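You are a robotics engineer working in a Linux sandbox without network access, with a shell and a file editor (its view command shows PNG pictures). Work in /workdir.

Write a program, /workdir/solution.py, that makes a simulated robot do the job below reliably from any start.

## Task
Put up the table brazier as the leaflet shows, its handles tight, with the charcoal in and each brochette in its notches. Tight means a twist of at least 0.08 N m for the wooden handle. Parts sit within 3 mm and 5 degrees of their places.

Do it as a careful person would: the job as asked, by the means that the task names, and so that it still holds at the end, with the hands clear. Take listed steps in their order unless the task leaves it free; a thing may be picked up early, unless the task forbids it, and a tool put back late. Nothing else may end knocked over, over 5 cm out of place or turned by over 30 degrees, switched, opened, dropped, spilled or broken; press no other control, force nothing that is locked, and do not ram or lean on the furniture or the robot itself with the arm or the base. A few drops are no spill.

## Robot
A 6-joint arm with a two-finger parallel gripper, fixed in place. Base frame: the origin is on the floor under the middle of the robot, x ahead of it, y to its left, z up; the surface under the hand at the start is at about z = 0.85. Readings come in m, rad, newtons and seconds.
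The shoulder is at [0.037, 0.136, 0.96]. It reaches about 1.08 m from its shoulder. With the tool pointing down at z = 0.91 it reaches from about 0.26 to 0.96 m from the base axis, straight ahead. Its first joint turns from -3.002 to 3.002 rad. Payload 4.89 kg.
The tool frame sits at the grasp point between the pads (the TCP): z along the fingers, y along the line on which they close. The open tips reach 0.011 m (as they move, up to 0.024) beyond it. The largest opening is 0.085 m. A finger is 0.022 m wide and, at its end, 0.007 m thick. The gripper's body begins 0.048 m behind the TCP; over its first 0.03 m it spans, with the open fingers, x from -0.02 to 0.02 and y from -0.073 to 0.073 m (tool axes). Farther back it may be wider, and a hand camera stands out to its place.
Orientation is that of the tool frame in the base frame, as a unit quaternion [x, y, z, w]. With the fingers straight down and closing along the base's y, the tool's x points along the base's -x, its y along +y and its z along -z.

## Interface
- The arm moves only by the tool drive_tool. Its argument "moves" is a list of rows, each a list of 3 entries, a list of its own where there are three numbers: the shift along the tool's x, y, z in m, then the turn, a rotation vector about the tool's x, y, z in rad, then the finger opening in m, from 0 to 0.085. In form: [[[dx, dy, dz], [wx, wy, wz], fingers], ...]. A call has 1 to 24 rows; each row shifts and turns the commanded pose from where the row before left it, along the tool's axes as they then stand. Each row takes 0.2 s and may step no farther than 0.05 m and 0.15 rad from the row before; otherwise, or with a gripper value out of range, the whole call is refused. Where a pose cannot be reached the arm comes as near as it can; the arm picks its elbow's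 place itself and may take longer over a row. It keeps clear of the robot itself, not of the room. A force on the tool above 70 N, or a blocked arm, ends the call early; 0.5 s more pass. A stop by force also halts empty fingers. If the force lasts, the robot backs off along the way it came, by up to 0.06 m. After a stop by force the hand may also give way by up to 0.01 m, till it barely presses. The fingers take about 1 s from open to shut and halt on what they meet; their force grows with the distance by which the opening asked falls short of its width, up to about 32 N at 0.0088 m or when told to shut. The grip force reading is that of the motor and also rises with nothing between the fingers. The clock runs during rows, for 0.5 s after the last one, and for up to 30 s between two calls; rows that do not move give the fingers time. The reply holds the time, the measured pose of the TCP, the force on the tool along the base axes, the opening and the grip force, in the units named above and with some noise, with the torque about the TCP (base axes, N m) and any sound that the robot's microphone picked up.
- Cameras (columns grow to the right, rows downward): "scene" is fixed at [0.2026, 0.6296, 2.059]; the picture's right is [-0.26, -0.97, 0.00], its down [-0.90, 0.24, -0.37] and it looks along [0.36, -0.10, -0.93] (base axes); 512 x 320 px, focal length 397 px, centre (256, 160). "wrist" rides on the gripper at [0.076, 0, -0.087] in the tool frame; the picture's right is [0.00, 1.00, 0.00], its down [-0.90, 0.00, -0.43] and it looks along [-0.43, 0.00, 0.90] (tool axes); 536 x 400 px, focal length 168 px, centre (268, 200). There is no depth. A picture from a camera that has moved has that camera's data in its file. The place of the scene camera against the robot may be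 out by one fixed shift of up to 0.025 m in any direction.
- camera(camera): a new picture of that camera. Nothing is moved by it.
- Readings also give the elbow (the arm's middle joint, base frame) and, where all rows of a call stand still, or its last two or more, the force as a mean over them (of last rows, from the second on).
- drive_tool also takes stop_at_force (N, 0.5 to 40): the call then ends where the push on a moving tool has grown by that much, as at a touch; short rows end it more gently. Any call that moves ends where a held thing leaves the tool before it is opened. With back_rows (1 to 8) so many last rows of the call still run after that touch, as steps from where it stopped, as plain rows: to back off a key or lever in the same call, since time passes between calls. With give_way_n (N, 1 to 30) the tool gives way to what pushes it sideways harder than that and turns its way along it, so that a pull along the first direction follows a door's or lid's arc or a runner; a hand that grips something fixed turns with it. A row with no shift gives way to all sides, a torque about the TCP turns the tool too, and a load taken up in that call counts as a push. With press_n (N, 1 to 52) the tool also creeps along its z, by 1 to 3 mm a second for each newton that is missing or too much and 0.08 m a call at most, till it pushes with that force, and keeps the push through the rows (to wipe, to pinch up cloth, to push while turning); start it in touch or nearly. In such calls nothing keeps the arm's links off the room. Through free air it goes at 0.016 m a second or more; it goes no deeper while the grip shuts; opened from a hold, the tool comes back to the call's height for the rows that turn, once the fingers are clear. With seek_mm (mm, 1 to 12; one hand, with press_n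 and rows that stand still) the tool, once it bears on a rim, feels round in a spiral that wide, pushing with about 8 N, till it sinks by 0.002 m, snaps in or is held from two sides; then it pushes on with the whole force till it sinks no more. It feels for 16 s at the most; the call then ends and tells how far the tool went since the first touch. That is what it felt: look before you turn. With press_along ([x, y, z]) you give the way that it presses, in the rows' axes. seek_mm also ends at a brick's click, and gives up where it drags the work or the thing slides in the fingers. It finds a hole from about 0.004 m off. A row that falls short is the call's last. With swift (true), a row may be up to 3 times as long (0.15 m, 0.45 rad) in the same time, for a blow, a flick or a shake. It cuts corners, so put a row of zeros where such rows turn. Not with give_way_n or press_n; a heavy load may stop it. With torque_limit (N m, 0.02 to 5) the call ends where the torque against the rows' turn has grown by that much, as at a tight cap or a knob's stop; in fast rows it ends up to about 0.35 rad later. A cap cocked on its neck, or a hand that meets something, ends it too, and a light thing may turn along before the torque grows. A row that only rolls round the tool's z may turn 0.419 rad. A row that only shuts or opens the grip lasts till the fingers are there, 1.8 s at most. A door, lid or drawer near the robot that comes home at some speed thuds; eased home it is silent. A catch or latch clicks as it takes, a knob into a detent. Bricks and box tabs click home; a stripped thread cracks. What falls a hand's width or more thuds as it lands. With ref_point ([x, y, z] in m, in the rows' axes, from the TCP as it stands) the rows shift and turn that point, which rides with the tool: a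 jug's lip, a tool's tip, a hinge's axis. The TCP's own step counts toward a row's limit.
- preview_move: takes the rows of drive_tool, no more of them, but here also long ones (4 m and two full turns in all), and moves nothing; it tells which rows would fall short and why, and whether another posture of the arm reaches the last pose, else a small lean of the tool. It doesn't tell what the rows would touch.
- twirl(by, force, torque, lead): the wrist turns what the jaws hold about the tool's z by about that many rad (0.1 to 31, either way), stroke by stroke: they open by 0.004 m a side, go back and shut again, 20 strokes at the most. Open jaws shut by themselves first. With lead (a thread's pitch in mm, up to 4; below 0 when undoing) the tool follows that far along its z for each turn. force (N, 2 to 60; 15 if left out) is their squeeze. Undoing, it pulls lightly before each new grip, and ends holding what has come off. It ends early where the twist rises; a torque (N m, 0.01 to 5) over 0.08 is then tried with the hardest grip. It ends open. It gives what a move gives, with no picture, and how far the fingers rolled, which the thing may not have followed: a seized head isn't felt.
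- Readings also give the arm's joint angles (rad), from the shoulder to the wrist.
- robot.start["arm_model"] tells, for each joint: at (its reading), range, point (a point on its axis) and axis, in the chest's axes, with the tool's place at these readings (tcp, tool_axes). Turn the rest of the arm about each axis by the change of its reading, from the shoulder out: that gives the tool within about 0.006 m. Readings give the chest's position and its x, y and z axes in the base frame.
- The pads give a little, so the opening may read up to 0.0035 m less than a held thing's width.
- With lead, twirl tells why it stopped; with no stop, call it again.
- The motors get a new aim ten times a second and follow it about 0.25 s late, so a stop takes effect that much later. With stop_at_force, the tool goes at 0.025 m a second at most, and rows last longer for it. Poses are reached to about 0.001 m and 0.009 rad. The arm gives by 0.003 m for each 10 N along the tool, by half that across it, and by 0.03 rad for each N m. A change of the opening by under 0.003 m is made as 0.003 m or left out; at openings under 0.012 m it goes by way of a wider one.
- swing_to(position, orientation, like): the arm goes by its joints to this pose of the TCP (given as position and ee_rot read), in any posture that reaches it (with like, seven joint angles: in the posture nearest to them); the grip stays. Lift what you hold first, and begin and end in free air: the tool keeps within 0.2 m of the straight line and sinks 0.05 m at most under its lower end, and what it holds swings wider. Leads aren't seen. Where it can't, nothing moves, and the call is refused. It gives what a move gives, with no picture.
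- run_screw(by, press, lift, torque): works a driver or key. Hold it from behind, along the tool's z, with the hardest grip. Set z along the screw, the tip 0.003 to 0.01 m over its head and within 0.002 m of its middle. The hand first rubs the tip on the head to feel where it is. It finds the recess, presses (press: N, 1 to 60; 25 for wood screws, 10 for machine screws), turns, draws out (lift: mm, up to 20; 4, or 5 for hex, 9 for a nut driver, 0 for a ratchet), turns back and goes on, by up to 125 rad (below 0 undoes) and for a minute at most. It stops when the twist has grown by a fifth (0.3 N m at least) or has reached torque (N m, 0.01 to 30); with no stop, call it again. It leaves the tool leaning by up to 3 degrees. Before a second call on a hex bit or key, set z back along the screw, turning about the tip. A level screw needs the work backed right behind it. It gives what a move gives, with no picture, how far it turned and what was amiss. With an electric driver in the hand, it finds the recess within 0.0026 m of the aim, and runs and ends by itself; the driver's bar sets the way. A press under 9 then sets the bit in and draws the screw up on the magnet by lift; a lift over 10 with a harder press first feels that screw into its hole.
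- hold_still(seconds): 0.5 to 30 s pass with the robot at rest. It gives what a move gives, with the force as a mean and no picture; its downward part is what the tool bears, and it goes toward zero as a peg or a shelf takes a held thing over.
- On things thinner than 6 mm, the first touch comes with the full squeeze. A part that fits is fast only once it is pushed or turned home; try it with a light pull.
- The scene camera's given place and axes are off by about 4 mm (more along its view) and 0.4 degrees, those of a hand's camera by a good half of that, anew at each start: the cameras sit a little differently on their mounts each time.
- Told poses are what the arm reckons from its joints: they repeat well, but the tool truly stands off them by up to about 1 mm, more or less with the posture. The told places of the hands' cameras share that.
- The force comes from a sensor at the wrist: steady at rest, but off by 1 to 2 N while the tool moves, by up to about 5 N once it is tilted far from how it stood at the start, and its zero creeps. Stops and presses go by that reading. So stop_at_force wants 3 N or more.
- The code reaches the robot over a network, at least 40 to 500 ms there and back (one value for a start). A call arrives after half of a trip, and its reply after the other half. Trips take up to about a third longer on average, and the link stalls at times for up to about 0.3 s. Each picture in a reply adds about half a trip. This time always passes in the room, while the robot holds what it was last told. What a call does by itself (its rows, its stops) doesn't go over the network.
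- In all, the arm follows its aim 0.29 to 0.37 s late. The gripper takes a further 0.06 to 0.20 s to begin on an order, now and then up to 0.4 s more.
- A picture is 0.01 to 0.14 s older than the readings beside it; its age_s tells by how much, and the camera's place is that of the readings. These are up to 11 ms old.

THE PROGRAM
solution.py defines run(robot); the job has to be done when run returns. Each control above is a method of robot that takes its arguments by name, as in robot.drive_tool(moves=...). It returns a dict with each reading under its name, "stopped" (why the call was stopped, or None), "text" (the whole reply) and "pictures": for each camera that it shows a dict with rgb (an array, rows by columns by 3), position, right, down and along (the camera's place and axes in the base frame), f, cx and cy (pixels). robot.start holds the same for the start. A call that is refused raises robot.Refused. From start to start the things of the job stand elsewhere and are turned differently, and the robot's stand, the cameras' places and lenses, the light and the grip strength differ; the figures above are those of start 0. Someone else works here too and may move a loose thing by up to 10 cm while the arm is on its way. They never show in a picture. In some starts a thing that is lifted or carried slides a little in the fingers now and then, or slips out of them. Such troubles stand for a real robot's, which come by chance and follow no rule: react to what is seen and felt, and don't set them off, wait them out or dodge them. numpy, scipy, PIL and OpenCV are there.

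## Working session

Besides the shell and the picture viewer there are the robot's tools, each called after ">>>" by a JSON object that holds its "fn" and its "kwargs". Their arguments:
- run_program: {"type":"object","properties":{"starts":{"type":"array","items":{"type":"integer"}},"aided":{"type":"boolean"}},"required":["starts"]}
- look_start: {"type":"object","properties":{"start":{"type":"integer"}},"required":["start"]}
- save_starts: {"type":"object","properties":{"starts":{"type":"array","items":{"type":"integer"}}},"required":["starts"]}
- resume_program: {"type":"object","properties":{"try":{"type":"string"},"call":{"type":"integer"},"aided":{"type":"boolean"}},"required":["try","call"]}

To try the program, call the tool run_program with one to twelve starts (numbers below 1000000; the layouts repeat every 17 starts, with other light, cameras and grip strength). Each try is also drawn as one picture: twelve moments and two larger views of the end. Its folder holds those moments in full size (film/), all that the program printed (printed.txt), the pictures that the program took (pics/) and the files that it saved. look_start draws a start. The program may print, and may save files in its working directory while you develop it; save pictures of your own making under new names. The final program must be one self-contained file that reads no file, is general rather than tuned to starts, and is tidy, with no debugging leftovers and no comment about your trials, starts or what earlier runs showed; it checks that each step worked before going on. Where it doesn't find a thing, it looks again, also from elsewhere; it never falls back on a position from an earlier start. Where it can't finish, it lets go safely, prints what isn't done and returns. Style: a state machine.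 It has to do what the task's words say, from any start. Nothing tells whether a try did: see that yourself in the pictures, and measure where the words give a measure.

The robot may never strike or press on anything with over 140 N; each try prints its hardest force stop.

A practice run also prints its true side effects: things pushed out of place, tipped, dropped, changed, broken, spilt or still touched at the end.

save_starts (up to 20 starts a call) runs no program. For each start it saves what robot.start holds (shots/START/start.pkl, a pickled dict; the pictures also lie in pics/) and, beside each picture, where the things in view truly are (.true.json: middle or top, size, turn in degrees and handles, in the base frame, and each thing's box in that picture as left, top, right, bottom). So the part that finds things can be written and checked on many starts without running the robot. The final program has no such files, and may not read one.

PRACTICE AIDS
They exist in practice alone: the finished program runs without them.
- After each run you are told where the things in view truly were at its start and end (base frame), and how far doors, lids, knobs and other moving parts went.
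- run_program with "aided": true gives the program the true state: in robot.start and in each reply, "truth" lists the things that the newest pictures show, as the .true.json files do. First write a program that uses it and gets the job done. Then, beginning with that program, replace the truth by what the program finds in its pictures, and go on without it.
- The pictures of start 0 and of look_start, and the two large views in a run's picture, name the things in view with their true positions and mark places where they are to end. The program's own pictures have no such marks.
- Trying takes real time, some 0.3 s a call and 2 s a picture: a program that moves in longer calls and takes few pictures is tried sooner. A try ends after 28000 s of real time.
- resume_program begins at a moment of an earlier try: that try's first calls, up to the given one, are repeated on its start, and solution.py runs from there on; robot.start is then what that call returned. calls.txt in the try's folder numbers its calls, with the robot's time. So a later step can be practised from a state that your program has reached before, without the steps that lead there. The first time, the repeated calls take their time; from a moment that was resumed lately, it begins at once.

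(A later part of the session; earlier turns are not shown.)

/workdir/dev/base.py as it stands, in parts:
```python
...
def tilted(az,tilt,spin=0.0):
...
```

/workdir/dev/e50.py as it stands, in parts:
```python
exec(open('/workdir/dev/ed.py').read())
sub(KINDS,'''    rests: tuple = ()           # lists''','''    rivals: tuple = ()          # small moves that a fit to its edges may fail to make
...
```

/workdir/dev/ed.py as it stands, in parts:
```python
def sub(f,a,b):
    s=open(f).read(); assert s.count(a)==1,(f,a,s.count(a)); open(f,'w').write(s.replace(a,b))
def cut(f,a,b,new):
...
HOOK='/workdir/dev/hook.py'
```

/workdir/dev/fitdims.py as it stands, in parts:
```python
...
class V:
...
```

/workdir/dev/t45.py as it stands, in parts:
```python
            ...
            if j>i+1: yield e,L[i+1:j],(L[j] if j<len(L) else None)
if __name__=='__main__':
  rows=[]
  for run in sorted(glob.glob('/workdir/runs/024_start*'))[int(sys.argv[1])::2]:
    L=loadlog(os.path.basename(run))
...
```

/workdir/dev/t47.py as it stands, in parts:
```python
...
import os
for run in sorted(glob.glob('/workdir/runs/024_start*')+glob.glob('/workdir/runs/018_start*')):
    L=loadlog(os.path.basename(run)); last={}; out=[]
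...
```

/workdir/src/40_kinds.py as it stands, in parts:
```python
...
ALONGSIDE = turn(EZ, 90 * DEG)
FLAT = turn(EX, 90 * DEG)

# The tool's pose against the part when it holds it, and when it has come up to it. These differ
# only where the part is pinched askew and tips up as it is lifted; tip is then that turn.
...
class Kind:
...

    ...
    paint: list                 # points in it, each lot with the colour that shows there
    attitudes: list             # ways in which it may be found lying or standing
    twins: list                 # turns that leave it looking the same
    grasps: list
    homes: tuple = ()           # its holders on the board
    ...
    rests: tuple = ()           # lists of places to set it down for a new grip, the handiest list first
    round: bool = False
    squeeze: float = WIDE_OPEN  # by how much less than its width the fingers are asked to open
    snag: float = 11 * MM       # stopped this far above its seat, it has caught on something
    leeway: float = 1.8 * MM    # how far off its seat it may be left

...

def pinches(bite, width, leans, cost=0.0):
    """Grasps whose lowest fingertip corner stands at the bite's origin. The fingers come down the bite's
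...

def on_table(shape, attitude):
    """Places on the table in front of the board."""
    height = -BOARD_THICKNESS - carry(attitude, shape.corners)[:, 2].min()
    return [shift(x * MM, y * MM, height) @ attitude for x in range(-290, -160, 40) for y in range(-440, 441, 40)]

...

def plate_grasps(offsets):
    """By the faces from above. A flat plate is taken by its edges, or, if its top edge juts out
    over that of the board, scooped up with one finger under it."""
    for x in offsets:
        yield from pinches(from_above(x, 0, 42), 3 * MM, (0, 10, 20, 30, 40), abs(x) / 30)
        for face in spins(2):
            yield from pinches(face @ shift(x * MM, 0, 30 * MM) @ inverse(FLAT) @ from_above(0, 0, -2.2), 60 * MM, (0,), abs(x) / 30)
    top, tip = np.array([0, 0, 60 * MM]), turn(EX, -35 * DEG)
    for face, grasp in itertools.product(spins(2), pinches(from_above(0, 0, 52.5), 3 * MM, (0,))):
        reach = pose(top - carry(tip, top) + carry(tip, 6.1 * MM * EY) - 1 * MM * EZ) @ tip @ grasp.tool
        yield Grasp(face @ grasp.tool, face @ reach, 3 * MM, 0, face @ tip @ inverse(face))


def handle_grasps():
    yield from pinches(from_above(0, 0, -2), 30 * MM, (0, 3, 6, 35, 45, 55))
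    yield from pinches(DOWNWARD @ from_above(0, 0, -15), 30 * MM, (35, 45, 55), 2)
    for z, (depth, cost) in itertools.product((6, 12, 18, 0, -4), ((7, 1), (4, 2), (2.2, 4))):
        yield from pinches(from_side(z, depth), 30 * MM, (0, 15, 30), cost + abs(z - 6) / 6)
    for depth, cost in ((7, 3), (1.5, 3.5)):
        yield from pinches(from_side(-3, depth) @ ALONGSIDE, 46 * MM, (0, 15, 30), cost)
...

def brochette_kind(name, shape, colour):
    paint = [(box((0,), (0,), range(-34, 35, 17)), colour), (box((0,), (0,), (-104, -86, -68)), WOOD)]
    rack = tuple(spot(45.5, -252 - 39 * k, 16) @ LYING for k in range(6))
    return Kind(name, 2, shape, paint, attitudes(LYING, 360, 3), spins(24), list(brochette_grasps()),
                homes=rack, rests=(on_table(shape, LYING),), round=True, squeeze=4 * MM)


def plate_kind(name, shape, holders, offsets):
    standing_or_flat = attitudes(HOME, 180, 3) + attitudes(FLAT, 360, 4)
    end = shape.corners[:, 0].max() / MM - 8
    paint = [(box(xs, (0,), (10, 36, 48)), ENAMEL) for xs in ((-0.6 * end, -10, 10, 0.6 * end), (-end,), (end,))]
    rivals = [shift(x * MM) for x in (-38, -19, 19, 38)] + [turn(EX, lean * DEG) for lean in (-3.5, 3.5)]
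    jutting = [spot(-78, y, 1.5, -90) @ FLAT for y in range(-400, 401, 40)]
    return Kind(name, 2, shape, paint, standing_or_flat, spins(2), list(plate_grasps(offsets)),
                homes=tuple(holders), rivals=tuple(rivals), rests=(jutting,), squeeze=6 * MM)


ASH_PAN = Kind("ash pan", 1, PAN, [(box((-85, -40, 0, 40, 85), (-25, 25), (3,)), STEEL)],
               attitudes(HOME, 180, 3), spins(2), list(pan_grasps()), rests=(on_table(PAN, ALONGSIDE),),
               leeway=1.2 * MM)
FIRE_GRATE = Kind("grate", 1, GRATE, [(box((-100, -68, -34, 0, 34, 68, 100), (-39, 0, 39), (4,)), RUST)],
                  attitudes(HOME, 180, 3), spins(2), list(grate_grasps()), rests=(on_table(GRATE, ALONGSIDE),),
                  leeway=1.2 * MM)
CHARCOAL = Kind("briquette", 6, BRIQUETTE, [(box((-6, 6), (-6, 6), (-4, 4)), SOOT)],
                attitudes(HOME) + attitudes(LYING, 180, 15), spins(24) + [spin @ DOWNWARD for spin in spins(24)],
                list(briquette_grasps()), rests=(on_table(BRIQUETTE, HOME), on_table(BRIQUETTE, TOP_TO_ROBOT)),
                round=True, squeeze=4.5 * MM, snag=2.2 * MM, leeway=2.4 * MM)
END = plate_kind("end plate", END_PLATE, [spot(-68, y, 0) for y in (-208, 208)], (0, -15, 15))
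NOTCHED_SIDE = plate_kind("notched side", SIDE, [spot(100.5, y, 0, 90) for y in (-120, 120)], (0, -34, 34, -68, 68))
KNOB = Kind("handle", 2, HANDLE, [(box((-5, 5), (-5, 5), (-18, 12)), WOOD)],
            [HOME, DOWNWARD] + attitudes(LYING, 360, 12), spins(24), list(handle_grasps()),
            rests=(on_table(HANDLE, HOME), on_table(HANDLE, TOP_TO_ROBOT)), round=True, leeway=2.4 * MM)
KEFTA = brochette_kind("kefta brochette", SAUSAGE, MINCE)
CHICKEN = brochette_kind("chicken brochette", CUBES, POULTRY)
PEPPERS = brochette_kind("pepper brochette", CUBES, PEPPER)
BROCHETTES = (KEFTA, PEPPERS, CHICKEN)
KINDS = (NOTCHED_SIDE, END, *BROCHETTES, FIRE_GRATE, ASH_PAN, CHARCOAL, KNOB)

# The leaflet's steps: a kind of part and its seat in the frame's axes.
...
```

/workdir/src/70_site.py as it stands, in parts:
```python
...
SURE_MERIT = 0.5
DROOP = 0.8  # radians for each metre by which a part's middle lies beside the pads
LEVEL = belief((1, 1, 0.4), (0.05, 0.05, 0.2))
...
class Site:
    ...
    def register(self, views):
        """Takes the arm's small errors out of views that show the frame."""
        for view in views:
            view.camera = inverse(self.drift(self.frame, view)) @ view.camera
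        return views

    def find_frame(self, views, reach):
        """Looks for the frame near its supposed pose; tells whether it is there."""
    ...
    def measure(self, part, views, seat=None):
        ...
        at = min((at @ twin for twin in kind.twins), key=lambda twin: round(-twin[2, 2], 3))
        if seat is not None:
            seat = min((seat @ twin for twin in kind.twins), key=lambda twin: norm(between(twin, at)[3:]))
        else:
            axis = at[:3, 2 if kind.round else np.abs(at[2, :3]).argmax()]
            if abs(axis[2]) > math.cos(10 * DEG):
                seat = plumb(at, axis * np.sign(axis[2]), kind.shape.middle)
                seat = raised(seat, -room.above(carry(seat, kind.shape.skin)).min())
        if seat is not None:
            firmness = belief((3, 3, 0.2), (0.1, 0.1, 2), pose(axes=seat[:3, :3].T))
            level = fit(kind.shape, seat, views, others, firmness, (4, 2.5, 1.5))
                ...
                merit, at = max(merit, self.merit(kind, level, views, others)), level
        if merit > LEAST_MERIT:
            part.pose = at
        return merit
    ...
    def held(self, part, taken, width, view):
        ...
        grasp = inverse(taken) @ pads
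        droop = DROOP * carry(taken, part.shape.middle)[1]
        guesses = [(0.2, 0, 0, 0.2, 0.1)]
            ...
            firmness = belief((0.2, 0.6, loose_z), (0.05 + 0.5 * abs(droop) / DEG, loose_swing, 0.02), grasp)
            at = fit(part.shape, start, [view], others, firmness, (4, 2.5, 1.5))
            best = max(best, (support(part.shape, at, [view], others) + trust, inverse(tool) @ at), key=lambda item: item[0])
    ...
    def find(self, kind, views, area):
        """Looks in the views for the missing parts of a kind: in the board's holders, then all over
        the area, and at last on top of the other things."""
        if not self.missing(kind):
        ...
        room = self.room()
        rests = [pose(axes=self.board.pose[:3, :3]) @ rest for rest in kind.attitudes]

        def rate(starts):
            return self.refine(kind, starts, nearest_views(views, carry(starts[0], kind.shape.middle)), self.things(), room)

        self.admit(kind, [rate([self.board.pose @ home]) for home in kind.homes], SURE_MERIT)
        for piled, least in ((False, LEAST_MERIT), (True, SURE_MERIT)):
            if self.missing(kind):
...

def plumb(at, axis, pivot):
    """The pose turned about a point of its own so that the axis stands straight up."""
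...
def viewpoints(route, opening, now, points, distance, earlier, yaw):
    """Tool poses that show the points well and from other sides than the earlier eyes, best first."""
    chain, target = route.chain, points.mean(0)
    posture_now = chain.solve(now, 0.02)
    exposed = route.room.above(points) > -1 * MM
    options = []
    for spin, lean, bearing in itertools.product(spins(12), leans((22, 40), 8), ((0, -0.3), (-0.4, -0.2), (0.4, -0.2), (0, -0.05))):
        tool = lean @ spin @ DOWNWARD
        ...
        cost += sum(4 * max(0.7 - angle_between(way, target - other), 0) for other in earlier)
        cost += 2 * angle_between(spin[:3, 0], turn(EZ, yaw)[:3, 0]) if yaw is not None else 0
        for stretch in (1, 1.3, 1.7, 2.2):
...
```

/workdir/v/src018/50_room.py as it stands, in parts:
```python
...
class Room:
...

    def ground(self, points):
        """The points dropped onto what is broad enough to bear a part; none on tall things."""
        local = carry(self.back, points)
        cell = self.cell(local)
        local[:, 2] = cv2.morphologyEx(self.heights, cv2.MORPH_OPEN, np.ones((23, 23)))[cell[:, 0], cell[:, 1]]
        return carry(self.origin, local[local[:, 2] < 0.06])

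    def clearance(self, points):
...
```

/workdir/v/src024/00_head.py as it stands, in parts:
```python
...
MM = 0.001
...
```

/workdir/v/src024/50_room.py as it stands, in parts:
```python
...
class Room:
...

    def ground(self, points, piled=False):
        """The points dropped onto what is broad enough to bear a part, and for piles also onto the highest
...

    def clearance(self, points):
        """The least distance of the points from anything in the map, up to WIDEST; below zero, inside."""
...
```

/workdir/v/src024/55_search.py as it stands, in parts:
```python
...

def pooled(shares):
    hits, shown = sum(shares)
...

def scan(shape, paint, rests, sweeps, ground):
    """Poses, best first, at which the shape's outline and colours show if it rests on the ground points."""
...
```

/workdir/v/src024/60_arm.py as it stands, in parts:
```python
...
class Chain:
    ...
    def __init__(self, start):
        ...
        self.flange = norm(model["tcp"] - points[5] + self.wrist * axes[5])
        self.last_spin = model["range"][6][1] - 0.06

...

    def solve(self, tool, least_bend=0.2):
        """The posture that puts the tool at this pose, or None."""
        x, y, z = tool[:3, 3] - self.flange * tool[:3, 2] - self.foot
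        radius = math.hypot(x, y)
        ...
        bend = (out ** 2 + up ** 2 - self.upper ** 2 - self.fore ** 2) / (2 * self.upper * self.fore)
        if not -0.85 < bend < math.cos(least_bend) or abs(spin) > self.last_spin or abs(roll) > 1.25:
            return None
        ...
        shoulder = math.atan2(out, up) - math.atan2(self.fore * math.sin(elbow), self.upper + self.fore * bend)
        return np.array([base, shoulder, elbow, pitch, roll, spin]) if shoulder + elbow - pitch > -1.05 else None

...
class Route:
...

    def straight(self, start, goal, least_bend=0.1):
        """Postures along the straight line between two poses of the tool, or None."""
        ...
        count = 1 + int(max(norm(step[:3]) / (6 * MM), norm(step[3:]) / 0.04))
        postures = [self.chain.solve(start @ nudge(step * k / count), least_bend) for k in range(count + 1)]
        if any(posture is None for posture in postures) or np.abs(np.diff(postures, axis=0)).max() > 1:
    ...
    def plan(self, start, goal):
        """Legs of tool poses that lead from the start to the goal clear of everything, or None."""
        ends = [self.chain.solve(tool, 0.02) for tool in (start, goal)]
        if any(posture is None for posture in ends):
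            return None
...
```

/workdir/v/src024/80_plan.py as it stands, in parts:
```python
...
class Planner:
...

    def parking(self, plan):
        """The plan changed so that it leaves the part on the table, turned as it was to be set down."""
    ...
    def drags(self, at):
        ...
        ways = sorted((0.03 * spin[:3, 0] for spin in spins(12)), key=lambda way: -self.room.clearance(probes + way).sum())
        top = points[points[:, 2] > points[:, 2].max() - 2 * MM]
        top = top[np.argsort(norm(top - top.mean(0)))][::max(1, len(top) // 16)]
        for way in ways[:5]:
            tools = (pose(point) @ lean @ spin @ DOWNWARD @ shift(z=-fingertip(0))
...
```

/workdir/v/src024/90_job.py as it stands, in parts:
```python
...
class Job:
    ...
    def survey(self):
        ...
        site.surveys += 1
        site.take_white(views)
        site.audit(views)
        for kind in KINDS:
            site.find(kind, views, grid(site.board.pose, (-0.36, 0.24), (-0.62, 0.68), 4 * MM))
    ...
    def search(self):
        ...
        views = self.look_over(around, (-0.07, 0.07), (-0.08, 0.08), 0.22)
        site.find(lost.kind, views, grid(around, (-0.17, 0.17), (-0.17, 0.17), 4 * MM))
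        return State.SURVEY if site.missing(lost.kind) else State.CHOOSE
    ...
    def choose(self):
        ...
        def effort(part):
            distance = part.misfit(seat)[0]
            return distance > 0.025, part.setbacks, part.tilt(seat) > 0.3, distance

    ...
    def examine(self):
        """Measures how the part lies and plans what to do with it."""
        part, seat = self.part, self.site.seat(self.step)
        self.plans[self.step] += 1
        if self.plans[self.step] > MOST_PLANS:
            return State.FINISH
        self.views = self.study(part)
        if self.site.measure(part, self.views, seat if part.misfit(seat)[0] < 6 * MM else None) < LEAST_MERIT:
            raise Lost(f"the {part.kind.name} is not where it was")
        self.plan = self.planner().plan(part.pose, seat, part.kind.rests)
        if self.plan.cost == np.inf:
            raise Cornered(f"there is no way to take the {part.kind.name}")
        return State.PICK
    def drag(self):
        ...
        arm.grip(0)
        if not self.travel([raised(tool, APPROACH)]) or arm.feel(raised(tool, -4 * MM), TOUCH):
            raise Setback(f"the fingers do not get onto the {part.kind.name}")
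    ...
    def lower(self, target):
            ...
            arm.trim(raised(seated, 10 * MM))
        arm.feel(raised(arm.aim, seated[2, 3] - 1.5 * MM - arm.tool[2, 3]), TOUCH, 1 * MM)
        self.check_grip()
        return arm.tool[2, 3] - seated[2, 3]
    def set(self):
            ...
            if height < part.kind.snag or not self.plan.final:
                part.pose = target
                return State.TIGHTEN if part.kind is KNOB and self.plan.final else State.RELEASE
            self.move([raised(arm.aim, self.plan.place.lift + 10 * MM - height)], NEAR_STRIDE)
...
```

View /workdir/v/o.png

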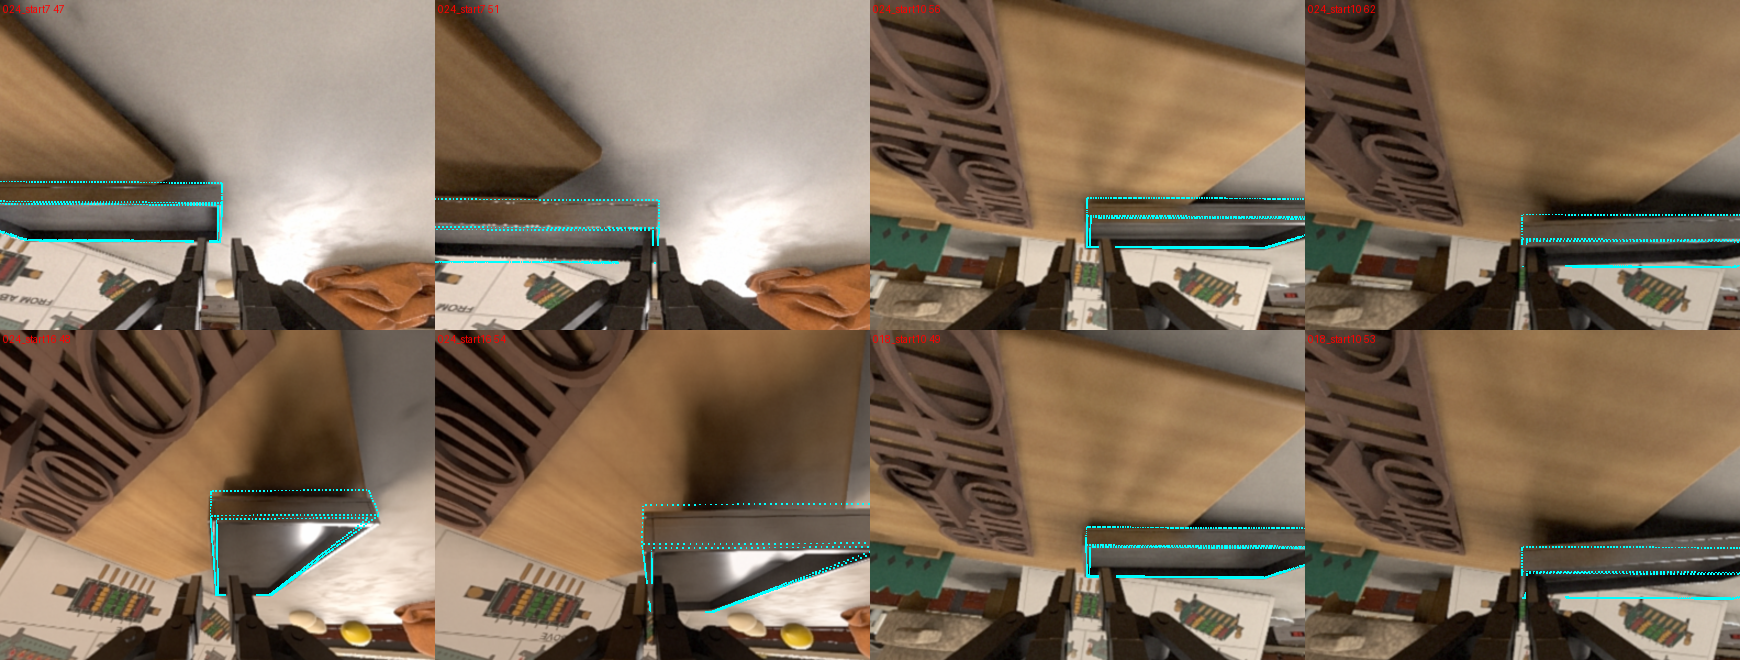

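```bash
cd /workdir; cat > dev/e51.py <<'E'
exec(open('/workdir/dev/ed.py').read())
# kinds
sub(KINDS,'''    attitudes: list             # ways in which it may be found lying or standing
''','''    attitudes: list             # ways in which it may be found lying or standing
    awry: list                  # and ways in which it may lean on other things
''')
sub(KINDS,'''    round: bool = False
''','''    spills: tuple = ()          # more such lists, of places where it is only left to fall flat
    round: bool = False
''')
sub(KINDS,'''def pinches(''','''def tilted(rest, step, pitches, rolls=(0,)):
    return [at for pitch, roll in itertools.product(pitches, rolls)
            for at in attitudes(turn(EY, pitch * DEG) @ turn(EX, roll * DEG) @ rest, 360, step)]


def pinches(''')
sub(KINDS,'''FLAT = turn(EX, 90 * DEG)
''','''FLAT = turn(EX, 90 * DEG)
UPENDED = shift(z=60 * MM) @ DOWNWARD  # of a plate
''')
sub(KINDS,'''def on_table(shape, attitude):
    """Places on the table in front of the board."""
    height = -BOARD_THICKNESS - carry(attitude, shape.corners)[:, 2].min()
''','''def on_table(shape, attitude, gap=0.0):
    """Places on the table in front of the board."""
    height = gap - BOARD_THICKNESS - carry(attitude, shape.corners)[:, 2].min()
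''')
cut(KINDS,'def plate_grasps','def handle_grasps','''def plate_grasps(offsets):
    """By the faces if it stands or leans. A plate that lies about flat is taken by its edges, or, if its
    top edge juts out over that of the board, scooped up with one finger under it."""
    for x in offsets:
        cost, lying = abs(x) / 30, shift(x * MM, 0, 30 * MM) @ inverse(FLAT)
        yield from pinches(from_above(x, 0, 42), 3 * MM, (0, 10, 20, 30, 40), cost)
        yield from pinches(from_above(x, 0, 50), 3 * MM, (0, 20), cost + 4)
        yield from pinches(UPENDED @ from_above(x, 0, 48), 3 * MM, (0, 20), cost)
        for roll, depth in itertools.product(np.array((0, -5, 5, -10, 10, -16, 16)) * DEG, (2.2, 1.1, 0)):
            bite = lying @ turn(EX, roll) @ from_above(0, 0, -depth - 30 * abs(math.sin(roll)))
            width = round(60 * math.cos(roll) + 3 * abs(math.sin(roll))) * MM
            yield from pinches(bite, width, (0,), cost + 12 * abs(roll) + 2 * (2.2 - depth))
    top, tip = np.array([0, 0, 60 * MM]), turn(EX, -35 * DEG)
    for grasp in pinches(from_above(0, 0, 52.5), 3 * MM, (0,)):
        reach = pose(top - carry(tip, top) + carry(tip, 6.1 * MM * EY) - 1 * MM * EZ) @ tip @ grasp.tool
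        yield Grasp(grasp.tool, reach, 3 * MM, 0, tip)


''')
cut(KINDS,'def brochette_kind','KEFTA = ','''def brochette_kind(name, shape, colour):
    paint = [(box((0,), (0,), range(-34, 35, 17)), colour), (box((0,), (0,), (-104, -86, -68)), WOOD)]
    rack = tuple(spot(45.5, -252 - 39 * k, 16) @ LYING for k in range(6))
    return Kind(name, 2, shape, paint, attitudes(LYING, 360, 3), tilted(LYING, 4, range(-50, 51, 10)), spins(24),
                list(brochette_grasps()), homes=rack, rests=(on_table(shape, LYING),), round=True, squeeze=4 * MM)


def plate_kind(name, shape, holders, offsets):
    end = shape.corners[:, 0].max() / MM
    paint = [(box(xs, (0,), (10, 36, 48)), ENAMEL) for xs in ((-end / 2, -10, 10, end / 2), (8 - end,), (end - 8,))]
    standing_or_flat = attitudes(HOME, 180, 3) + attitudes(FLAT, 360, 4)
    awry = tilted(HOME, 660 // end, np.arange(-3, 4) * min(900 / end, 14), (15, 35, 55, 72, 90))
    rivals = [shift(x * MM) for x in (-38, -19, 19, 38)] + [turn(EX, lean * DEG) for lean in (-3.5, 3.5)] + [UPENDED]
    jutting = [spot(-78, y, 1.5, -90) @ FLAT for y in range(-400, 401, 40)]
    spills = [on_table(shape, ALONGSIDE @ turn(EX, roll * DEG), 3 * MM) for roll in (90, 78, 102, 45, -45, 135, -135)]
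    return Kind(name, 2, shape, paint, standing_or_flat, awry, spins(2), list(plate_grasps(offsets)), homes=tuple(holders),
                rivals=tuple(rivals), rests=(jutting,), spills=tuple(spills), squeeze=6 * MM)


TRAY_AWRY = tilted(HOME, 5, (0, 8, 16), (-20, 0, 20))
ASH_PAN = Kind("ash pan", 1, PAN, [(box((-85, -40, 0, 40, 85), (-25, 25), (3,)), STEEL)],
               attitudes(HOME, 180, 3), TRAY_AWRY, spins(2), list(pan_grasps()),
               rivals=tuple(pose(3 * MM * spin[:3, 0]) for spin in spins(4)), rests=(on_table(PAN, ALONGSIDE),),
               leeway=1.5 * MM)
FIRE_GRATE = Kind("grate", 1, GRATE, [(box((-100, -68, -34, 0, 34, 68, 100), (-39, 0, 39), (4,)), RUST)],
                  attitudes(HOME, 180, 3), TRAY_AWRY, spins(2), list(grate_grasps()),
                  rests=(on_table(GRATE, ALONGSIDE),), leeway=1.2 * MM)
CHARCOAL = Kind("briquette", 6, BRIQUETTE, [(box((-6, 6), (-6, 6), (-4, 4)), SOOT)],
                attitudes(HOME) + attitudes(LYING, 180, 15), tilted(HOME, 20, (0, 30, 60, 90)),
                spins(24) + [spin @ DOWNWARD for spin in spins(24)], list(briquette_grasps()),
                rests=(on_table(BRIQUETTE, HOME), on_table(BRIQUETTE, TOP_TO_ROBOT)),
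                round=True, squeeze=4.5 * MM, snag=2.2 * MM, leeway=2.4 * MM)
END = plate_kind("end plate", END_PLATE, [spot(-68, y, 0) for y in (-208, 208)], (0, -15, 15))
NOTCHED_SIDE = plate_kind("notched side", SIDE, [spot(100.5, y, 0, 90) for y in (-120, 120)], (0, -34, 34, -68, 68))
KNOB = Kind("handle", 2, HANDLE, [(box((-5, 5), (-5, 5), (-18, 12)), WOOD)],
            [HOME, DOWNWARD] + attitudes(LYING, 360, 12), tilted(LYING, 15, (-90, -55, -25, 0, 25, 55, 90)),
            spins(24), list(handle_grasps()), rests=(on_table(HANDLE, HOME), on_table(HANDLE, TOP_TO_ROBOT)), round=True)
''')
sub(KINDS,'''    leeway: float = 1.8 * MM    #''','''    leeway: float = 2.4 * MM    #''')
sub(KINDS,'snag=2.2 * MM, leeway=2.4 * MM)','snag=2.2 * MM)')
sub(KINDS,'''rests=(on_table(shape, LYING),), round=True, squeeze=4 * MM)''','''rests=(on_table(shape, LYING),), round=True, squeeze=4 * MM,
                leeway=1.8 * MM)''')
# room
cut(ROOM,'    def ground(','    def clearance(','''    def ground(self, points):
        """The points dropped onto what is broad enough to bear a part; none on tall things."""
        local = carry(self.back, points)
        heights = cv2.morphologyEx(self.heights, cv2.MORPH_OPEN, np.ones((23, 23)))[tuple(self.cell(local).T)]
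        return carry(self.origin, np.c_[local[:, :2], heights][heights < 0.06])

''')
# scan
cut(SEARCH,'def scan(',None,'''def scan(shape, paint, rests, sweeps, ground, heap=None):
    """Poses, best first, at which the shape's outline and colours show if it rests on the ground points,
    or, with a room for a heap, on whatever stands at them."""
    found = []
    tiles = np.unique(np.floor(ground[:, :2] / 0.08), axis=0, return_inverse=True)[1]
    for tile in range(tiles.max(initial=-1) + 1):
        points = ground[tiles == tile]
        shown = [sweep.free[sweep.locate(np.zeros((1, 3)), points)].mean() for sweep in sweeps]
        order = np.argsort([(share + 0.01) ** -1 * norm(sweep.view.eye - points[0]) for share, sweep in zip(shown, sweeps)])
        near = [sweeps[k] for k in order[:3]]
        glimpses = ([(box((0,), (0,), (z,)), paint[0][1])] for z in ((8, 30, 55, 80, 105) if heap else (8, 40)))
        if paint and max(colouring(glimpse, np.eye(3), points, near).max() for glimpse in glimpses) < 0.4:
            continue
        for rest in rests:
            axes = rest[:3, :3]
            lowest = shape.corners[(shape.corners @ axes[2]).argmin()]
            places = points - (*(axes @ shape.middle)[:2], lowest @ axes[2] - rest[2, 3])
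            if heap:
                feelers = np.vstack([lowest, shape.skin[::len(shape.skin) // 28]])
                places[:, 2] -= heap.above(places[:, None] + feelers @ axes.T).min(1)
            coloured = colouring(paint, axes, places, near)
            places, coloured = places[coloured > 0.45], coloured[coloured > 0.45]
            if len(places):
                scores = coloured * pooled(sweep.outlined(shape, axes, places) for sweep in near)
                best = np.argsort(-scores)[:40]
                far = best[norm(places[best] - places[best[0]]) > 0.02]
                found += [(scores[k], pose(places[k], axes)) for k in (best[0], *far[:1])]
    return apart([item for item in found if item[0] > 0.08], 0.014, shape.middle)
''')
cut(SEARCH,'def pooled(','def scan(','''def pooled(shares, unseen=0.0):
    hits, shown = sum(shares)
    return (hits + 0.1 * unseen) / (shown + 0.1)


def colouring(paint, axes, places, sweeps):
    """For each place, the least share of any lot of paint that shows right; all but the first may be hidden."""
    shares = [pooled((sweep.painted(points @ axes.T, colour, places) for sweep in sweeps), 0.7 * bool(k))
              for k, (points, colour) in enumerate(paint)]
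    return np.min([np.ones(len(places))] + shares, axis=0)


''')
cut(SITE,'        for piled, least in','def plumb','''        for attitudes, heap, least in ((kind.attitudes, None, LEAST_MERIT), (kind.awry, room, SURE_MERIT)):
            if self.missing(kind):
                sweeps = [Sweep(view, self.white) for view in views]
                for sweep, thing in itertools.product(sweeps, self.things()):
                    if not heap or thing in self.parts and thing.kind.paint[0][1] is kind.paint[0][1]:
                        sweep.cover(thing)
                rests = [pose(axes=self.board.pose[:3, :3]) @ rest for rest in attitudes]
                peaks = scan(kind.shape, kind.paint, rests, sweeps, room.ground(area), heap)[:2 * self.missing(kind) + 5]
                self.admit(kind, [rate([at, room.settle(kind.shape, at)]) for _, at in peaks], least)


''')
sub(SITE,'''        rests = [pose(axes=self.board.pose[:3, :3]) @ rest for rest in kind.attitudes]

        def rate''','''
        def rate''')
sub(SITE,'for attitudes, heap, least in','for ways, heap, least in'); sub(SITE,'@ rest for rest in attitudes]','@ rest for rest in ways]')
sub(SITE,'the area, and at last on top of the other things."""','the area, and at last leaning or lying on the other things."""')
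cut(SITE,'''        if seat is not None:
            firmness''','''        if merit > LEAST_MERIT:
            part.pose''','''        if seat is not None:
            firmness, fits = belief((3, 3, 0.2), (0.1, 0.1, 2), pose(axes=seat[:3, :3].T)), []
            for start in [seat] + [seat @ rival for rival in kind.rivals if norm(rival[:3, 3]) < 5 * MM]:
                level = fit(kind.shape, start, views, others, firmness, (4, 2.5, 1.5))
                fits.append((self.merit(kind, level, views, others), level, norm((level - start)[:3, 3])))
            rated, level, _ = max(fits, key=lambda item: item[0] - 0.015 * item[2] / MM)
            if rated > merit - 0.07:
                merit, at = max(merit, rated), level
''')
cut(SITE,'        droop = DROOP','            at = fit(part.shape, start, [view], others, firmness, (4','''        lever = carry(taken, part.shape.middle)[1]
        guesses = [(0.2, 0, 0, 0.2, 0.1)]
        if np.ptp(carry(taken, part.shape.corners)[:, 1]) > 5 * MM:
            guesses += [(0.08, sunk, 0, 2.5, 0.3) for sunk in (4, 8)]
            guesses += [(-0.002 * abs(swing), sunk, swing, 2, 3) for sunk in (0, 4) for swing in (-22, -14, -6, 6, 14, 22)]
        best = 0.0, taken
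        droops = lever * np.array(DROOPS if abs(lever) > 0.01 else DROOPS[:1])
        for droop, (trust, sunk, swing, loose_z, loose_swing) in itertools.product(droops, guesses):
            start = tool @ pads @ nudge((0, 0, sunk * MM, droop, swing * DEG, 0)) @ inverse(grasp)
            firmness = belief((0.2, 0.6, loose_z), (0.05 + 0.5 * abs(droop) / DEG, loose_swing, 0.02), grasp)
''')
sub(SITE,'DROOP = 0.8  # radians','DROOPS = (0.25, 0.8, 1.8)  # radians')
sub(SITE,'''    def find_frame(''','''    def track(self, views):
        """Follows the frame, with all that sits on it, if the views show that it has been pushed."""
        frame, others = self.frame, self.things(self.frame)
        at = fit(FRAME, frame.pose, views, others, belief((8, 8, 0.4), (0.05, 0.05, 3)), (8, 5, 3, 1.5))
        shown = sum(len(tracing.points) for tracing in tracings(FRAME, at, views, others))
        if shown > 300 and support(FRAME, at, views, others) > max(support(FRAME, frame.pose, views, others) + 0.12, 0.4):
            push = at @ inverse(frame.pose)
            for thing in [frame] + [part for part in self.parts if part.step is not None]:
                thing.pose = push @ thing.pose

    def find_frame(''')
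sub(SITE,'''    exposed = route.room.above(points) > -1 * MM
''','''    exposed = route.room.above(points) > -1 * MM
    spread, axes = np.linalg.svd(points - target, full_matrices=False)[1:]
''')
sub(SITE,'''        cost += 2 * angle_between(spin''','''        cost += 9 * max(0.42 - abs(way @ axes[2]), 0) * (spread[2] < 0.3 * spread[1])
        cost += 2 * angle_between(spin''')
sub(SITE,'"""Tool poses that show the points well and from other sides than the earlier eyes, best first."""','''"""Tool poses, best first, that show the points well: not edge on, and from other sides than the earlier eyes."""''')
# arm
sub(ARM,'self.last_spin = model["range"][6][1] - 0.06','self.last_spin = model["range"][6][1]')
cut(ARM,'    def solve(','        x, y, z = tool','''    def solve(self, tool, spare=0.2):
        """The posture that puts the tool at this pose, or None. The elbow has to be bent by the spare angle,
        and the wrist has to keep a third of that from its limits."""
''')
sub(ARM,'if not -0.85 < bend < math.cos(least_bend) or abs(spin) > self.last_spin or abs(roll) > 1.25:','if not -0.85 < bend < math.cos(spare) or abs(spin) > self.last_spin - spare / 3 or abs(roll) > 1.25:')
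sub(ARM,'if shoulder + elbow - pitch > -1.05 else None','if shoulder + elbow - pitch > spare / 3 - 1.1 else None')
sub(ARM,'def straight(self, start, goal, least_bend=0.1):','def straight(self, start, goal):')
sub(ARM,'start @ nudge(step * k / count), least_bend)','start @ nudge(step * k / count), min(0.02 * k, 0.1))')
sub(ARM,'''        ends = [self.chain.solve(tool, 0.02) for tool in (start, goal)]
''','''        inward = unit(self.chain.foot - start[:3, 3])
        starts = (self.chain.solve(pose(k * 2 * MM * inward) @ start, 0.02) for k in range(15))
        ends = [next((posture for posture in starts if posture is not None), None), self.chain.solve(goal, 0.02)]
''')
# plan
sub(PLAN,'''    def parking(''','''    def spill(self, at):
        """A plan that only brings the part out into the open and lays it down there."""
        places = (place for spill in self.kind.spills
                  for place in itertools.islice(self.resting_places(spill, at[:3, 3], at[:3, 3]), 3))
        return min((self.direct(at, place, False) for place in places), key=lambda plan: plan.cost, default=NO_PLAN)

    def parking(''')
sub(PLAN,'''        top = points[points[:, 2] > points[:, 2].max() - 2 * MM]
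        top = top[np.argsort(norm(top - top.mean(0)))][::max(1, len(top) // 16)]
''','''        middle = carry(at, self.kind.shape.middle)
        top = points[~Thing(self.kind.shape, at).hides(middle + EZ, points + 0.5 * MM * EZ, 0)]
        top = top[np.argsort(norm((top - middle)[:, :2]))][:48:3]
''')
# job
sub(JOB,'''        self.plan = self.planner().plan(part.pose, seat, part.kind.rests)
        if self.plan.cost == np.inf:
''','''        planner = self.planner()
        self.plan = planner.plan(part.pose, seat, part.kind.rests)
        if self.plan.cost == np.inf:
            self.plan = planner.spill(part.pose)
        if self.plan.cost == np.inf:
''')
sub(JOB,'''        part, seat = self.part, self.site.seat(self.step)
        self.plans[self.step] += 1''','''        part = self.part
        self.plans[self.step] += 1''')
sub(JOB,'''        self.views = self.study(part)
''','''        self.views = self.study(part)
        self.site.track(self.views)
        seat = self.site.seat(self.step)
''')
sub(JOB,'''        site.take_white(views)
''','''        site.take_white(views)
        site.track(views)
''')
sub(JOB,'''        site.find(lost.kind, views, grid(around''','''        site.track(views)
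        site.find(lost.kind, views, grid(around''')
sub(SITE,'''        """Takes the arm's small errors out of views that show the frame."""
''','''        """Takes the arm's small errors out of views that show the frame."""
        self.track(views)
''')
sub(JOB,'arm.feel(raised(tool, -4 * MM), TOUCH)','arm.feel(raised(tool, -10 * MM), TOUCH)')
sub(JOB,'''        arm.feel(raised(arm.aim, seated[2, 3] - 1.5 * MM - arm.tool[2, 3]), TOUCH, 1 * MM)
''','''        beyond = 1.5 * MM if self.part.kind.round else 8 * MM
        arm.feel(raised(arm.aim, seated[2, 3] - beyond - arm.tool[2, 3]), TOUCH, 1 * MM)
''')
sub(JOB,'''            distance = part.misfit(seat)[0]
            return distance > 0.025, part.setbacks''','''            distance, (x, y, z) = part.misfit(seat)[0], carry(inverse(self.site.frame.pose), part.middle)
            in_the_way = abs(x) < 0.075 and abs(y) < 0.18 and z > 0
            return distance > 0.025, not in_the_way, part.setbacks''')
sub(JOB,'''                part.pose = target
''','''                part.pose = target if self.plan.final else self.site.room(part).settle(part.shape, target)
''')
E
python3 dev/e51.py; cat > dev/t50.py <<'E'
exec(open('/workdir/dev/t45.py').read().split("if __name__")[0])
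# all SEARCH episodes: find anew, compare with truth
k,n=int(sys.argv[1]),int(sys.argv[2]); names=sys.argv[3].split(',')
for run in (sorted(glob.glob('/workdir/runs/024_start*'))+sorted(glob.glob('/workdir/runs/018_start*')))[k::n]:
    L=loadlog(os.path.basename(run)); seen=set()
    for e,E,nx in episodes(L,'SEARCH'):
        d=e['snap']
        if d['part'] is None: continue
        st=site_of(d); lost=st.parts.pop(d['part'])
        if not any(w in lost.kind.name for w in names): continue
        B=inverse(st.board.pose); tr={tuple(np.rint(carry(B,x['centre'])*1e3).astype(int).tolist()):x['tilt'] for y in E for x in y['truth'] if lost.kind.name in x['name'] and all(norm(p.middle-x['centre'])>.008 for p in st.parts)}
        key=tuple(sorted(tuple(np.array(t)//8) for t in tr))
        if key in seen: continue
        seen.add(key)
        vs=[view_of(x) for x in E]; n0=len(st.parts); t=time.time(); F=st.frame.pose; st.track(vs)
        around=pose((*lost.middle[:2],st.board.pose[2,3]),st.board.pose[:3,:3]); st.find(lost.kind,vs,grid(around,(-.17,.17),(-.17,.17),4*MM))
        got=[(np.rint(carry(B,p.middle)*1e3).astype(int).tolist(),round(angle_between(p.pose[:3,2],EZ)/DEG),round(float(st.merit(p.kind,p.pose,nearest_views(vs,p.middle),st.things(p))),2)) for p in st.parts[n0:]]
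        ok=len(got)==len(tr) and all(any(norm(np.subtract(g[0],c))<4 and (lost.kind.round or abs(g[1]-tt)<8) for c,tt in tr.items()) for g in got)
        print(os.path.basename(run).replace('_start',' '),e['call'],lost.kind.name[:5],'ok' if ok else 'BAD',got,'' if ok else tr,'%.0fs'%(time.time()-t),'' if F is st.frame.pose else between(F,st.frame.pose)*1e3,flush=True)
E
(python3 dev/t50.py 0 2 side,end,broch > v/a.txt 2>&1 &  python3 dev/t50.py 1 2 side,end,broch > v/b.txt 2>&1; wait); cat v/a.txt v/b.txt
```

```text
Still running in the background as job /tmp/bash_jobs.1000/7651c71267b3 (pid 6802).
```

```bash
cd /workdir; cat v/a.txt v/b.txt | cut -c1-190
```

```text
024 1 377 notch BAD [([45, 0, 61], 5, 0.69)] {(49, 0, 59): 3} 14s 
024 1 493 notch ok [([-283, 178, -11], 90, 0.91)]  22s 
024 1 577 notch ok [([-130, 173, -1], 108, 0.81)]  22s 
024 12 356 notch ok [([102, -120, 30], 3, 0.86)]  3s 
024 12 789 chick BAD [([7, -252, 26], 96, 0.58)] {} 43s 
024 15 361 notch ok [([82, 80, 11], 77, 0.83)]  17s 
024 15 495 notch ok [([-122, 170, 6], 82, 0.85)]  18s 
024 15 541 notch ok [([-135, 317, -2], 106, 0.87)]  18s 
024 4 310 end p ok [([-68, 207, 30], 2, 0.93)]  3s 
024 4 390 notch ok [([73, -109, 26], 32, 0.84)]  108s 
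024 6 347 end p ok [([-70, 153, 1], 89, 0.84)]  14s 
024 6 455 notch ok [([49, 1, 61], 6, 0.76)]  28s 
024 6 513 notch ok [([101, -120, 30], 1, 0.85)]  4s 
024 6 828 kefta BAD [([34, -148, 22], 108, 0.55)] {} 6s 
024 8 330 end p ok [([-67, 156, 1], 89, 0.84)]  13s 
024 8 467 notch ok [([83, 91, 12], 76, 0.88)]  20s 
024 8 599 notch ok [([71, 154, 15], 101, 0.85)]  26s [-4.2 -0.   0.4  0.   0.7 30.8]
018 0 296 end p ok [([-169, -53, -10], 90, 0.93)]  15s 
018 0 402 notch ok [([-254, -24, -11], 90, 0.93)]  18s 
018 10 358 notch ok [([99, -119, 30], 3, 0.8)]  3s 
018 10 407 notch ok [([102, 120, 31], 1, 0.75)]  2s 
018 12 390 end p ok [([-215, -25, -11], 90, 0.92)]  11s 
018 12 494 notch ok [([-210, -54, -11], 90, 0.92)]  18s 
018 12 541 notch ok [([-150, 105, -4], 100, 0.88)]  12s 
018 12 566 notch ok [([-101, 361, 2], 89, 0.88)]  14s 
018 12 589 notch ok [([-89, 362, 2], 89, 0.89)]  9s [ 0.9  0.4  0.2 -0.3  0.2  2.4]
018 12 633 notch ok [([-95, 41, 2], 89, 0.87)]  14s 
018 14 542 chick BAD [([24, -330, 16], 90, 0.69), ([23, -368, 17], 90, 0.68)] {(24, -330, 16): 0} 1s 
018 5 468 notch BAD [([-45, -18, 87], 20, 0.0)] {(-19, -1, 72): 92} 8s 
018 7 337 end p ok [([-151, -65, -4], 81, 0.9)]  12s 
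018 7 379 end p ok [([-97, 280, 1], 89, 0.95)]  12s 
018 7 445 end p ok [([-88, 281, 1], 90, 0.91)]  10s 
018 7 492 end p ok [([-98, -40, 2], 89, 0.88)]  8s 
018 7 517 end p ok [([-88, -41, 2], 90, 0.85)]  8s 
024 10 578 end p ok [([-127, -243, 2], 90, 0.77)]  11s 
024 10 688 notch ok [([102, -119, 30], 3, 0.8)]  3s 
024 14 280 end p ok [([-69, 206, 30], 4, 0.91)]  2s 
024 14 374 notch ok [([101, -119, 30], 1, 0.86)]  3s 
024 14 443 notch ok [([102, 118, 30], 4, 0.88)]  3s 
024 14 887 kefta ok []  27s 
024 16 286 end p ok [([-67, 157, 1], 90, 0.87)]  7s 
024 16 402 notch ok [([102, -119, 30], 2, 0.84)]  2s 
024 16 727 kefta BAD [([-128, -170, 9], 80, 0.72)] {} 3s 
024 5 351 end p ok [([-70, 152, 1], 89, 0.86)]  8s 
024 5 438 end p ok [([-68, 171, 9], 94, 0.86)]  9s 
024 5 526 notch ok [([66, 74, 30], 0, 0.56)]  21s 
024 5 581 notch ok [([-53, -9, 50], 30, 0.85)]  125s 
024 7 356 end p BAD [([40, 223, 1], 90, 0.81)] {(-9, 120, 88): 41, (40, 224, 1): 90} 19s 
024 7 437 end p ok [([-116, 279, 1], 90, 0.94)]  18s 
024 7 530 notch ok [([37, -29, 73], 58, 0.78)]  175s 
024 7 629 notch BAD [([-139, 281, -4], 75, 0.93)] {(-140, 281, -4): 76, (36, -24, 71): 57} 223s 
024 7 651 notch BAD [([99, -123, 32], 173, 0.51)] {(36, -24, 71): 57} 2s [ 1.1  0.   0.1 -0.1  0.   1.3]
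024 9 760 peppe ok []  20s 
018 11 774 kefta BAD [([24, -256, 19], 86, 0.64)] {} 2s 
018 8 336 end p ok [([-158, -62, -4], 81, 0.93)]  11s 
018 8 476 notch ok [([-206, -57, -10], 90, 0.92)]  9s 
018 8 522 notch ok [([-97, 361, 2], 89, 0.87)]  10s 
```

```bash
cd /workdir; cat > dev/t51.py <<'E'
exec(open('/workdir/dev/t45.py').read().split("if __name__")[0])
run,call=sys.argv[1],int(sys.argv[2]); L=loadlog(run)
e,E,nx=next(x for x in episodes(L,'SEARCH') if x[0]['call']==call); d=e['snap']; st=site_of(d); lost=st.parts.pop(d['part']); B=inverse(st.board.pose); kind=lost.kind
vs=[view_of(x) for x in E]; around=pose((*lost.middle[:2],st.board.pose[2,3]),st.board.pose[:3,:3]); print('lost at',carry(B,lost.middle)*1e3)
_scan=scan; ALL=[]
def scan(*a):
    t=time.time(); r=_scan(*a); print('scan %.0fs'%(time.time()-t),len(r)); 
    for s,at in r[:7]: print('  %.2f'%s,carry(B@at,kind.shape.middle)*1e3,(B@at)[:3,2]*100)
    return r
_ref=st.refine
def ref(kind,starts,views,others,room):
    m,at=_ref(kind,starts,views,others,room); ALL.append((m,at)); print('    fit %.2f'%m,carry(B@at,kind.shape.middle)*1e3,(B@at)[:3,2]*100,len(views)); return m,at
st.refine=ref
st.find(kind,vs,grid(around,(-.17,.17),(-.17,.17),4*MM))
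m,at=max(ALL,key=lambda x:x[0]); T=Thing(kind.shape,at); ims=[]
for v in vs:
    u,w=v.pixels(T.middle)[0]; u=int(np.clip(u,150,386)); w=int(np.clip(w,110,290)); ims.append(overlay(v,[T],crop=(u-150,w-110,u+150,w+110),s=1.3))
cat(ims,4,f'/workdir/v/{sys.argv[3]}.png')
E
(python3 dev/t51.py 024_start14 887 a > v/a.txt 2>&1 &  python3 dev/t51.py 018_start5 468 b > v/b.txt 2>&1; wait); cat v/a.txt v/b.txt; python3 -c "
from PIL import Image
a,b=Image.open('v/a.png'),Image.open('v/b.png'); m=Image.new('RGB',(a.width,a.height*2)); m.paste(a,(0,0)); m.paste(b,(0,a.height)); m.save('v/o.png')"
```

```text
lost at [ 30.9 -57.7 136.8]
    fit 0.00 [  22.9 -252.    16. ] [100.   0.   0.] 4
    fit 0.00 [  22.9 -291.    16. ] [100.   0.   0.] 3
    fit 0.00 [  22.8 -330.    16. ] [100.   0.   0.] 3
    fit 0.00 [  22.9 -369.    16. ] [100.   0.   0.] 2
    fit 0.00 [  22.8 -408.    16. ] [100.   0.   0.] 1
    fit 0.00 [  22.9 -447.    16. ] [100.   0.   0.] 4
scan 1s 18
  0.20 [   0.9 -115.7   40.2] [ 70.7 -70.7   0. ]
  0.15 [  12.9 -107.7   40.2] [ 50.  -86.6   0. ]
  0.15 [-11.1 -95.7  60.3] [ 66.9 -74.3   0. ]
  0.13 [ -3.1 -75.7  60.3] [ 45.4 -89.1   0. ]
  0.12 [ 44.9 -99.7  40.2] [-10.5 -99.5  -0. ]
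  0.11 [ 32.9 -75.7  64.8] [-20.8 -97.8  -0. ]
  0.11 [ -19.1 -111.7   40.2] [ 80.9 -58.8   0. ]
    fit 0.16 [   0.6 -116.3   97.7] [ 55.3 -69.7 -45.7] 4
    fit 0.07 [  12.6 -106.5   97.8] [ 46.8 -84.5 -26. ] 4
    fit 0.00 [-11.1 -95.7  60.3] [ 66.9 -74.3   0. ] 4
    fit 0.00 [ -3.1 -75.7  60.3] [ 45.4 -89.1   0. ] 3
    fit 0.00 [ 44.9 -99.7  40.2] [-10.5 -99.5  -0. ] 3
    fit 0.03 [ 32.6 -75.  104.9] [-18.6 -97.9   8.1] 3
    fit 0.02 [ -19.9 -110.5  100.3] [ 80.1 -59.5   7.2] 4
scan 21s 14
  0.19 [  12.9 -135.7   69.8] [ 54.5 -34.1 -76.6]
  0.14 [-19.1 -39.7 153.7] [-60.4 -22.  -76.6]
  0.14 [   4.9 -127.7   80.6] [ 58.7 -49.2 -64.3]
  0.10 [ 12.9 -27.7 158.8] [-58.7  26.1  76.6]
  0.10 [-23.1 -27.7 140. ] [83.2 23.9 50. ]
  0.10 [  28.9 -151.7   57.1] [-70.1  50.9  50. ]
  0.10 [  28.9 -147.7   72.3] [-54.5  34.1  76.6]
    fit 0.41 [  13.4 -135.8   70.5] [ 56.1 -32.9 -75.9] 4
    fit 0.00 [-19.1 -39.7 153.7] [-60.4 -22.  -76.6] 1
    fit 0.37 [   6.  -127.5   78.9] [ 58.4 -48.6 -65.1] 4
    fit 0.17 [ 12.6 -28.4 157.9] [-57.5  28.   76.9] 2
    fit 0.00 [-23.1 -27.7 140. ] [83.2 23.9 50. ] 1
    fit 0.34 [  29.7 -150.2   56.7] [-71.3  50.   49.2] 4
    fit 0.23 [  30.1 -147.8   68.8] [-55.4  34.9  75.6] 3
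lost at [-51.3  -0.4  60. ]
    fit 0.01 [  97.3 -118.7   28.8] [ 9.4  3.  99.5] 2
    fit 0.00 [ 96.9 119.9  29.8] [11.1 -2.9 99.3] 2
scan 2s 2
  0.15 [-45.3  -2.4  60. ] [  0.  -0. 100.]
  0.08 [-41.3   1.6  79.9] [  0.  -0. 100.]
    fit 0.47 [-52.1  -2.8  53.1] [20.7  8.2 97.5] 2
    fit 0.56 [-44.9 -17.6  86.7] [ 21.2 -27.6  93.7] 2
```

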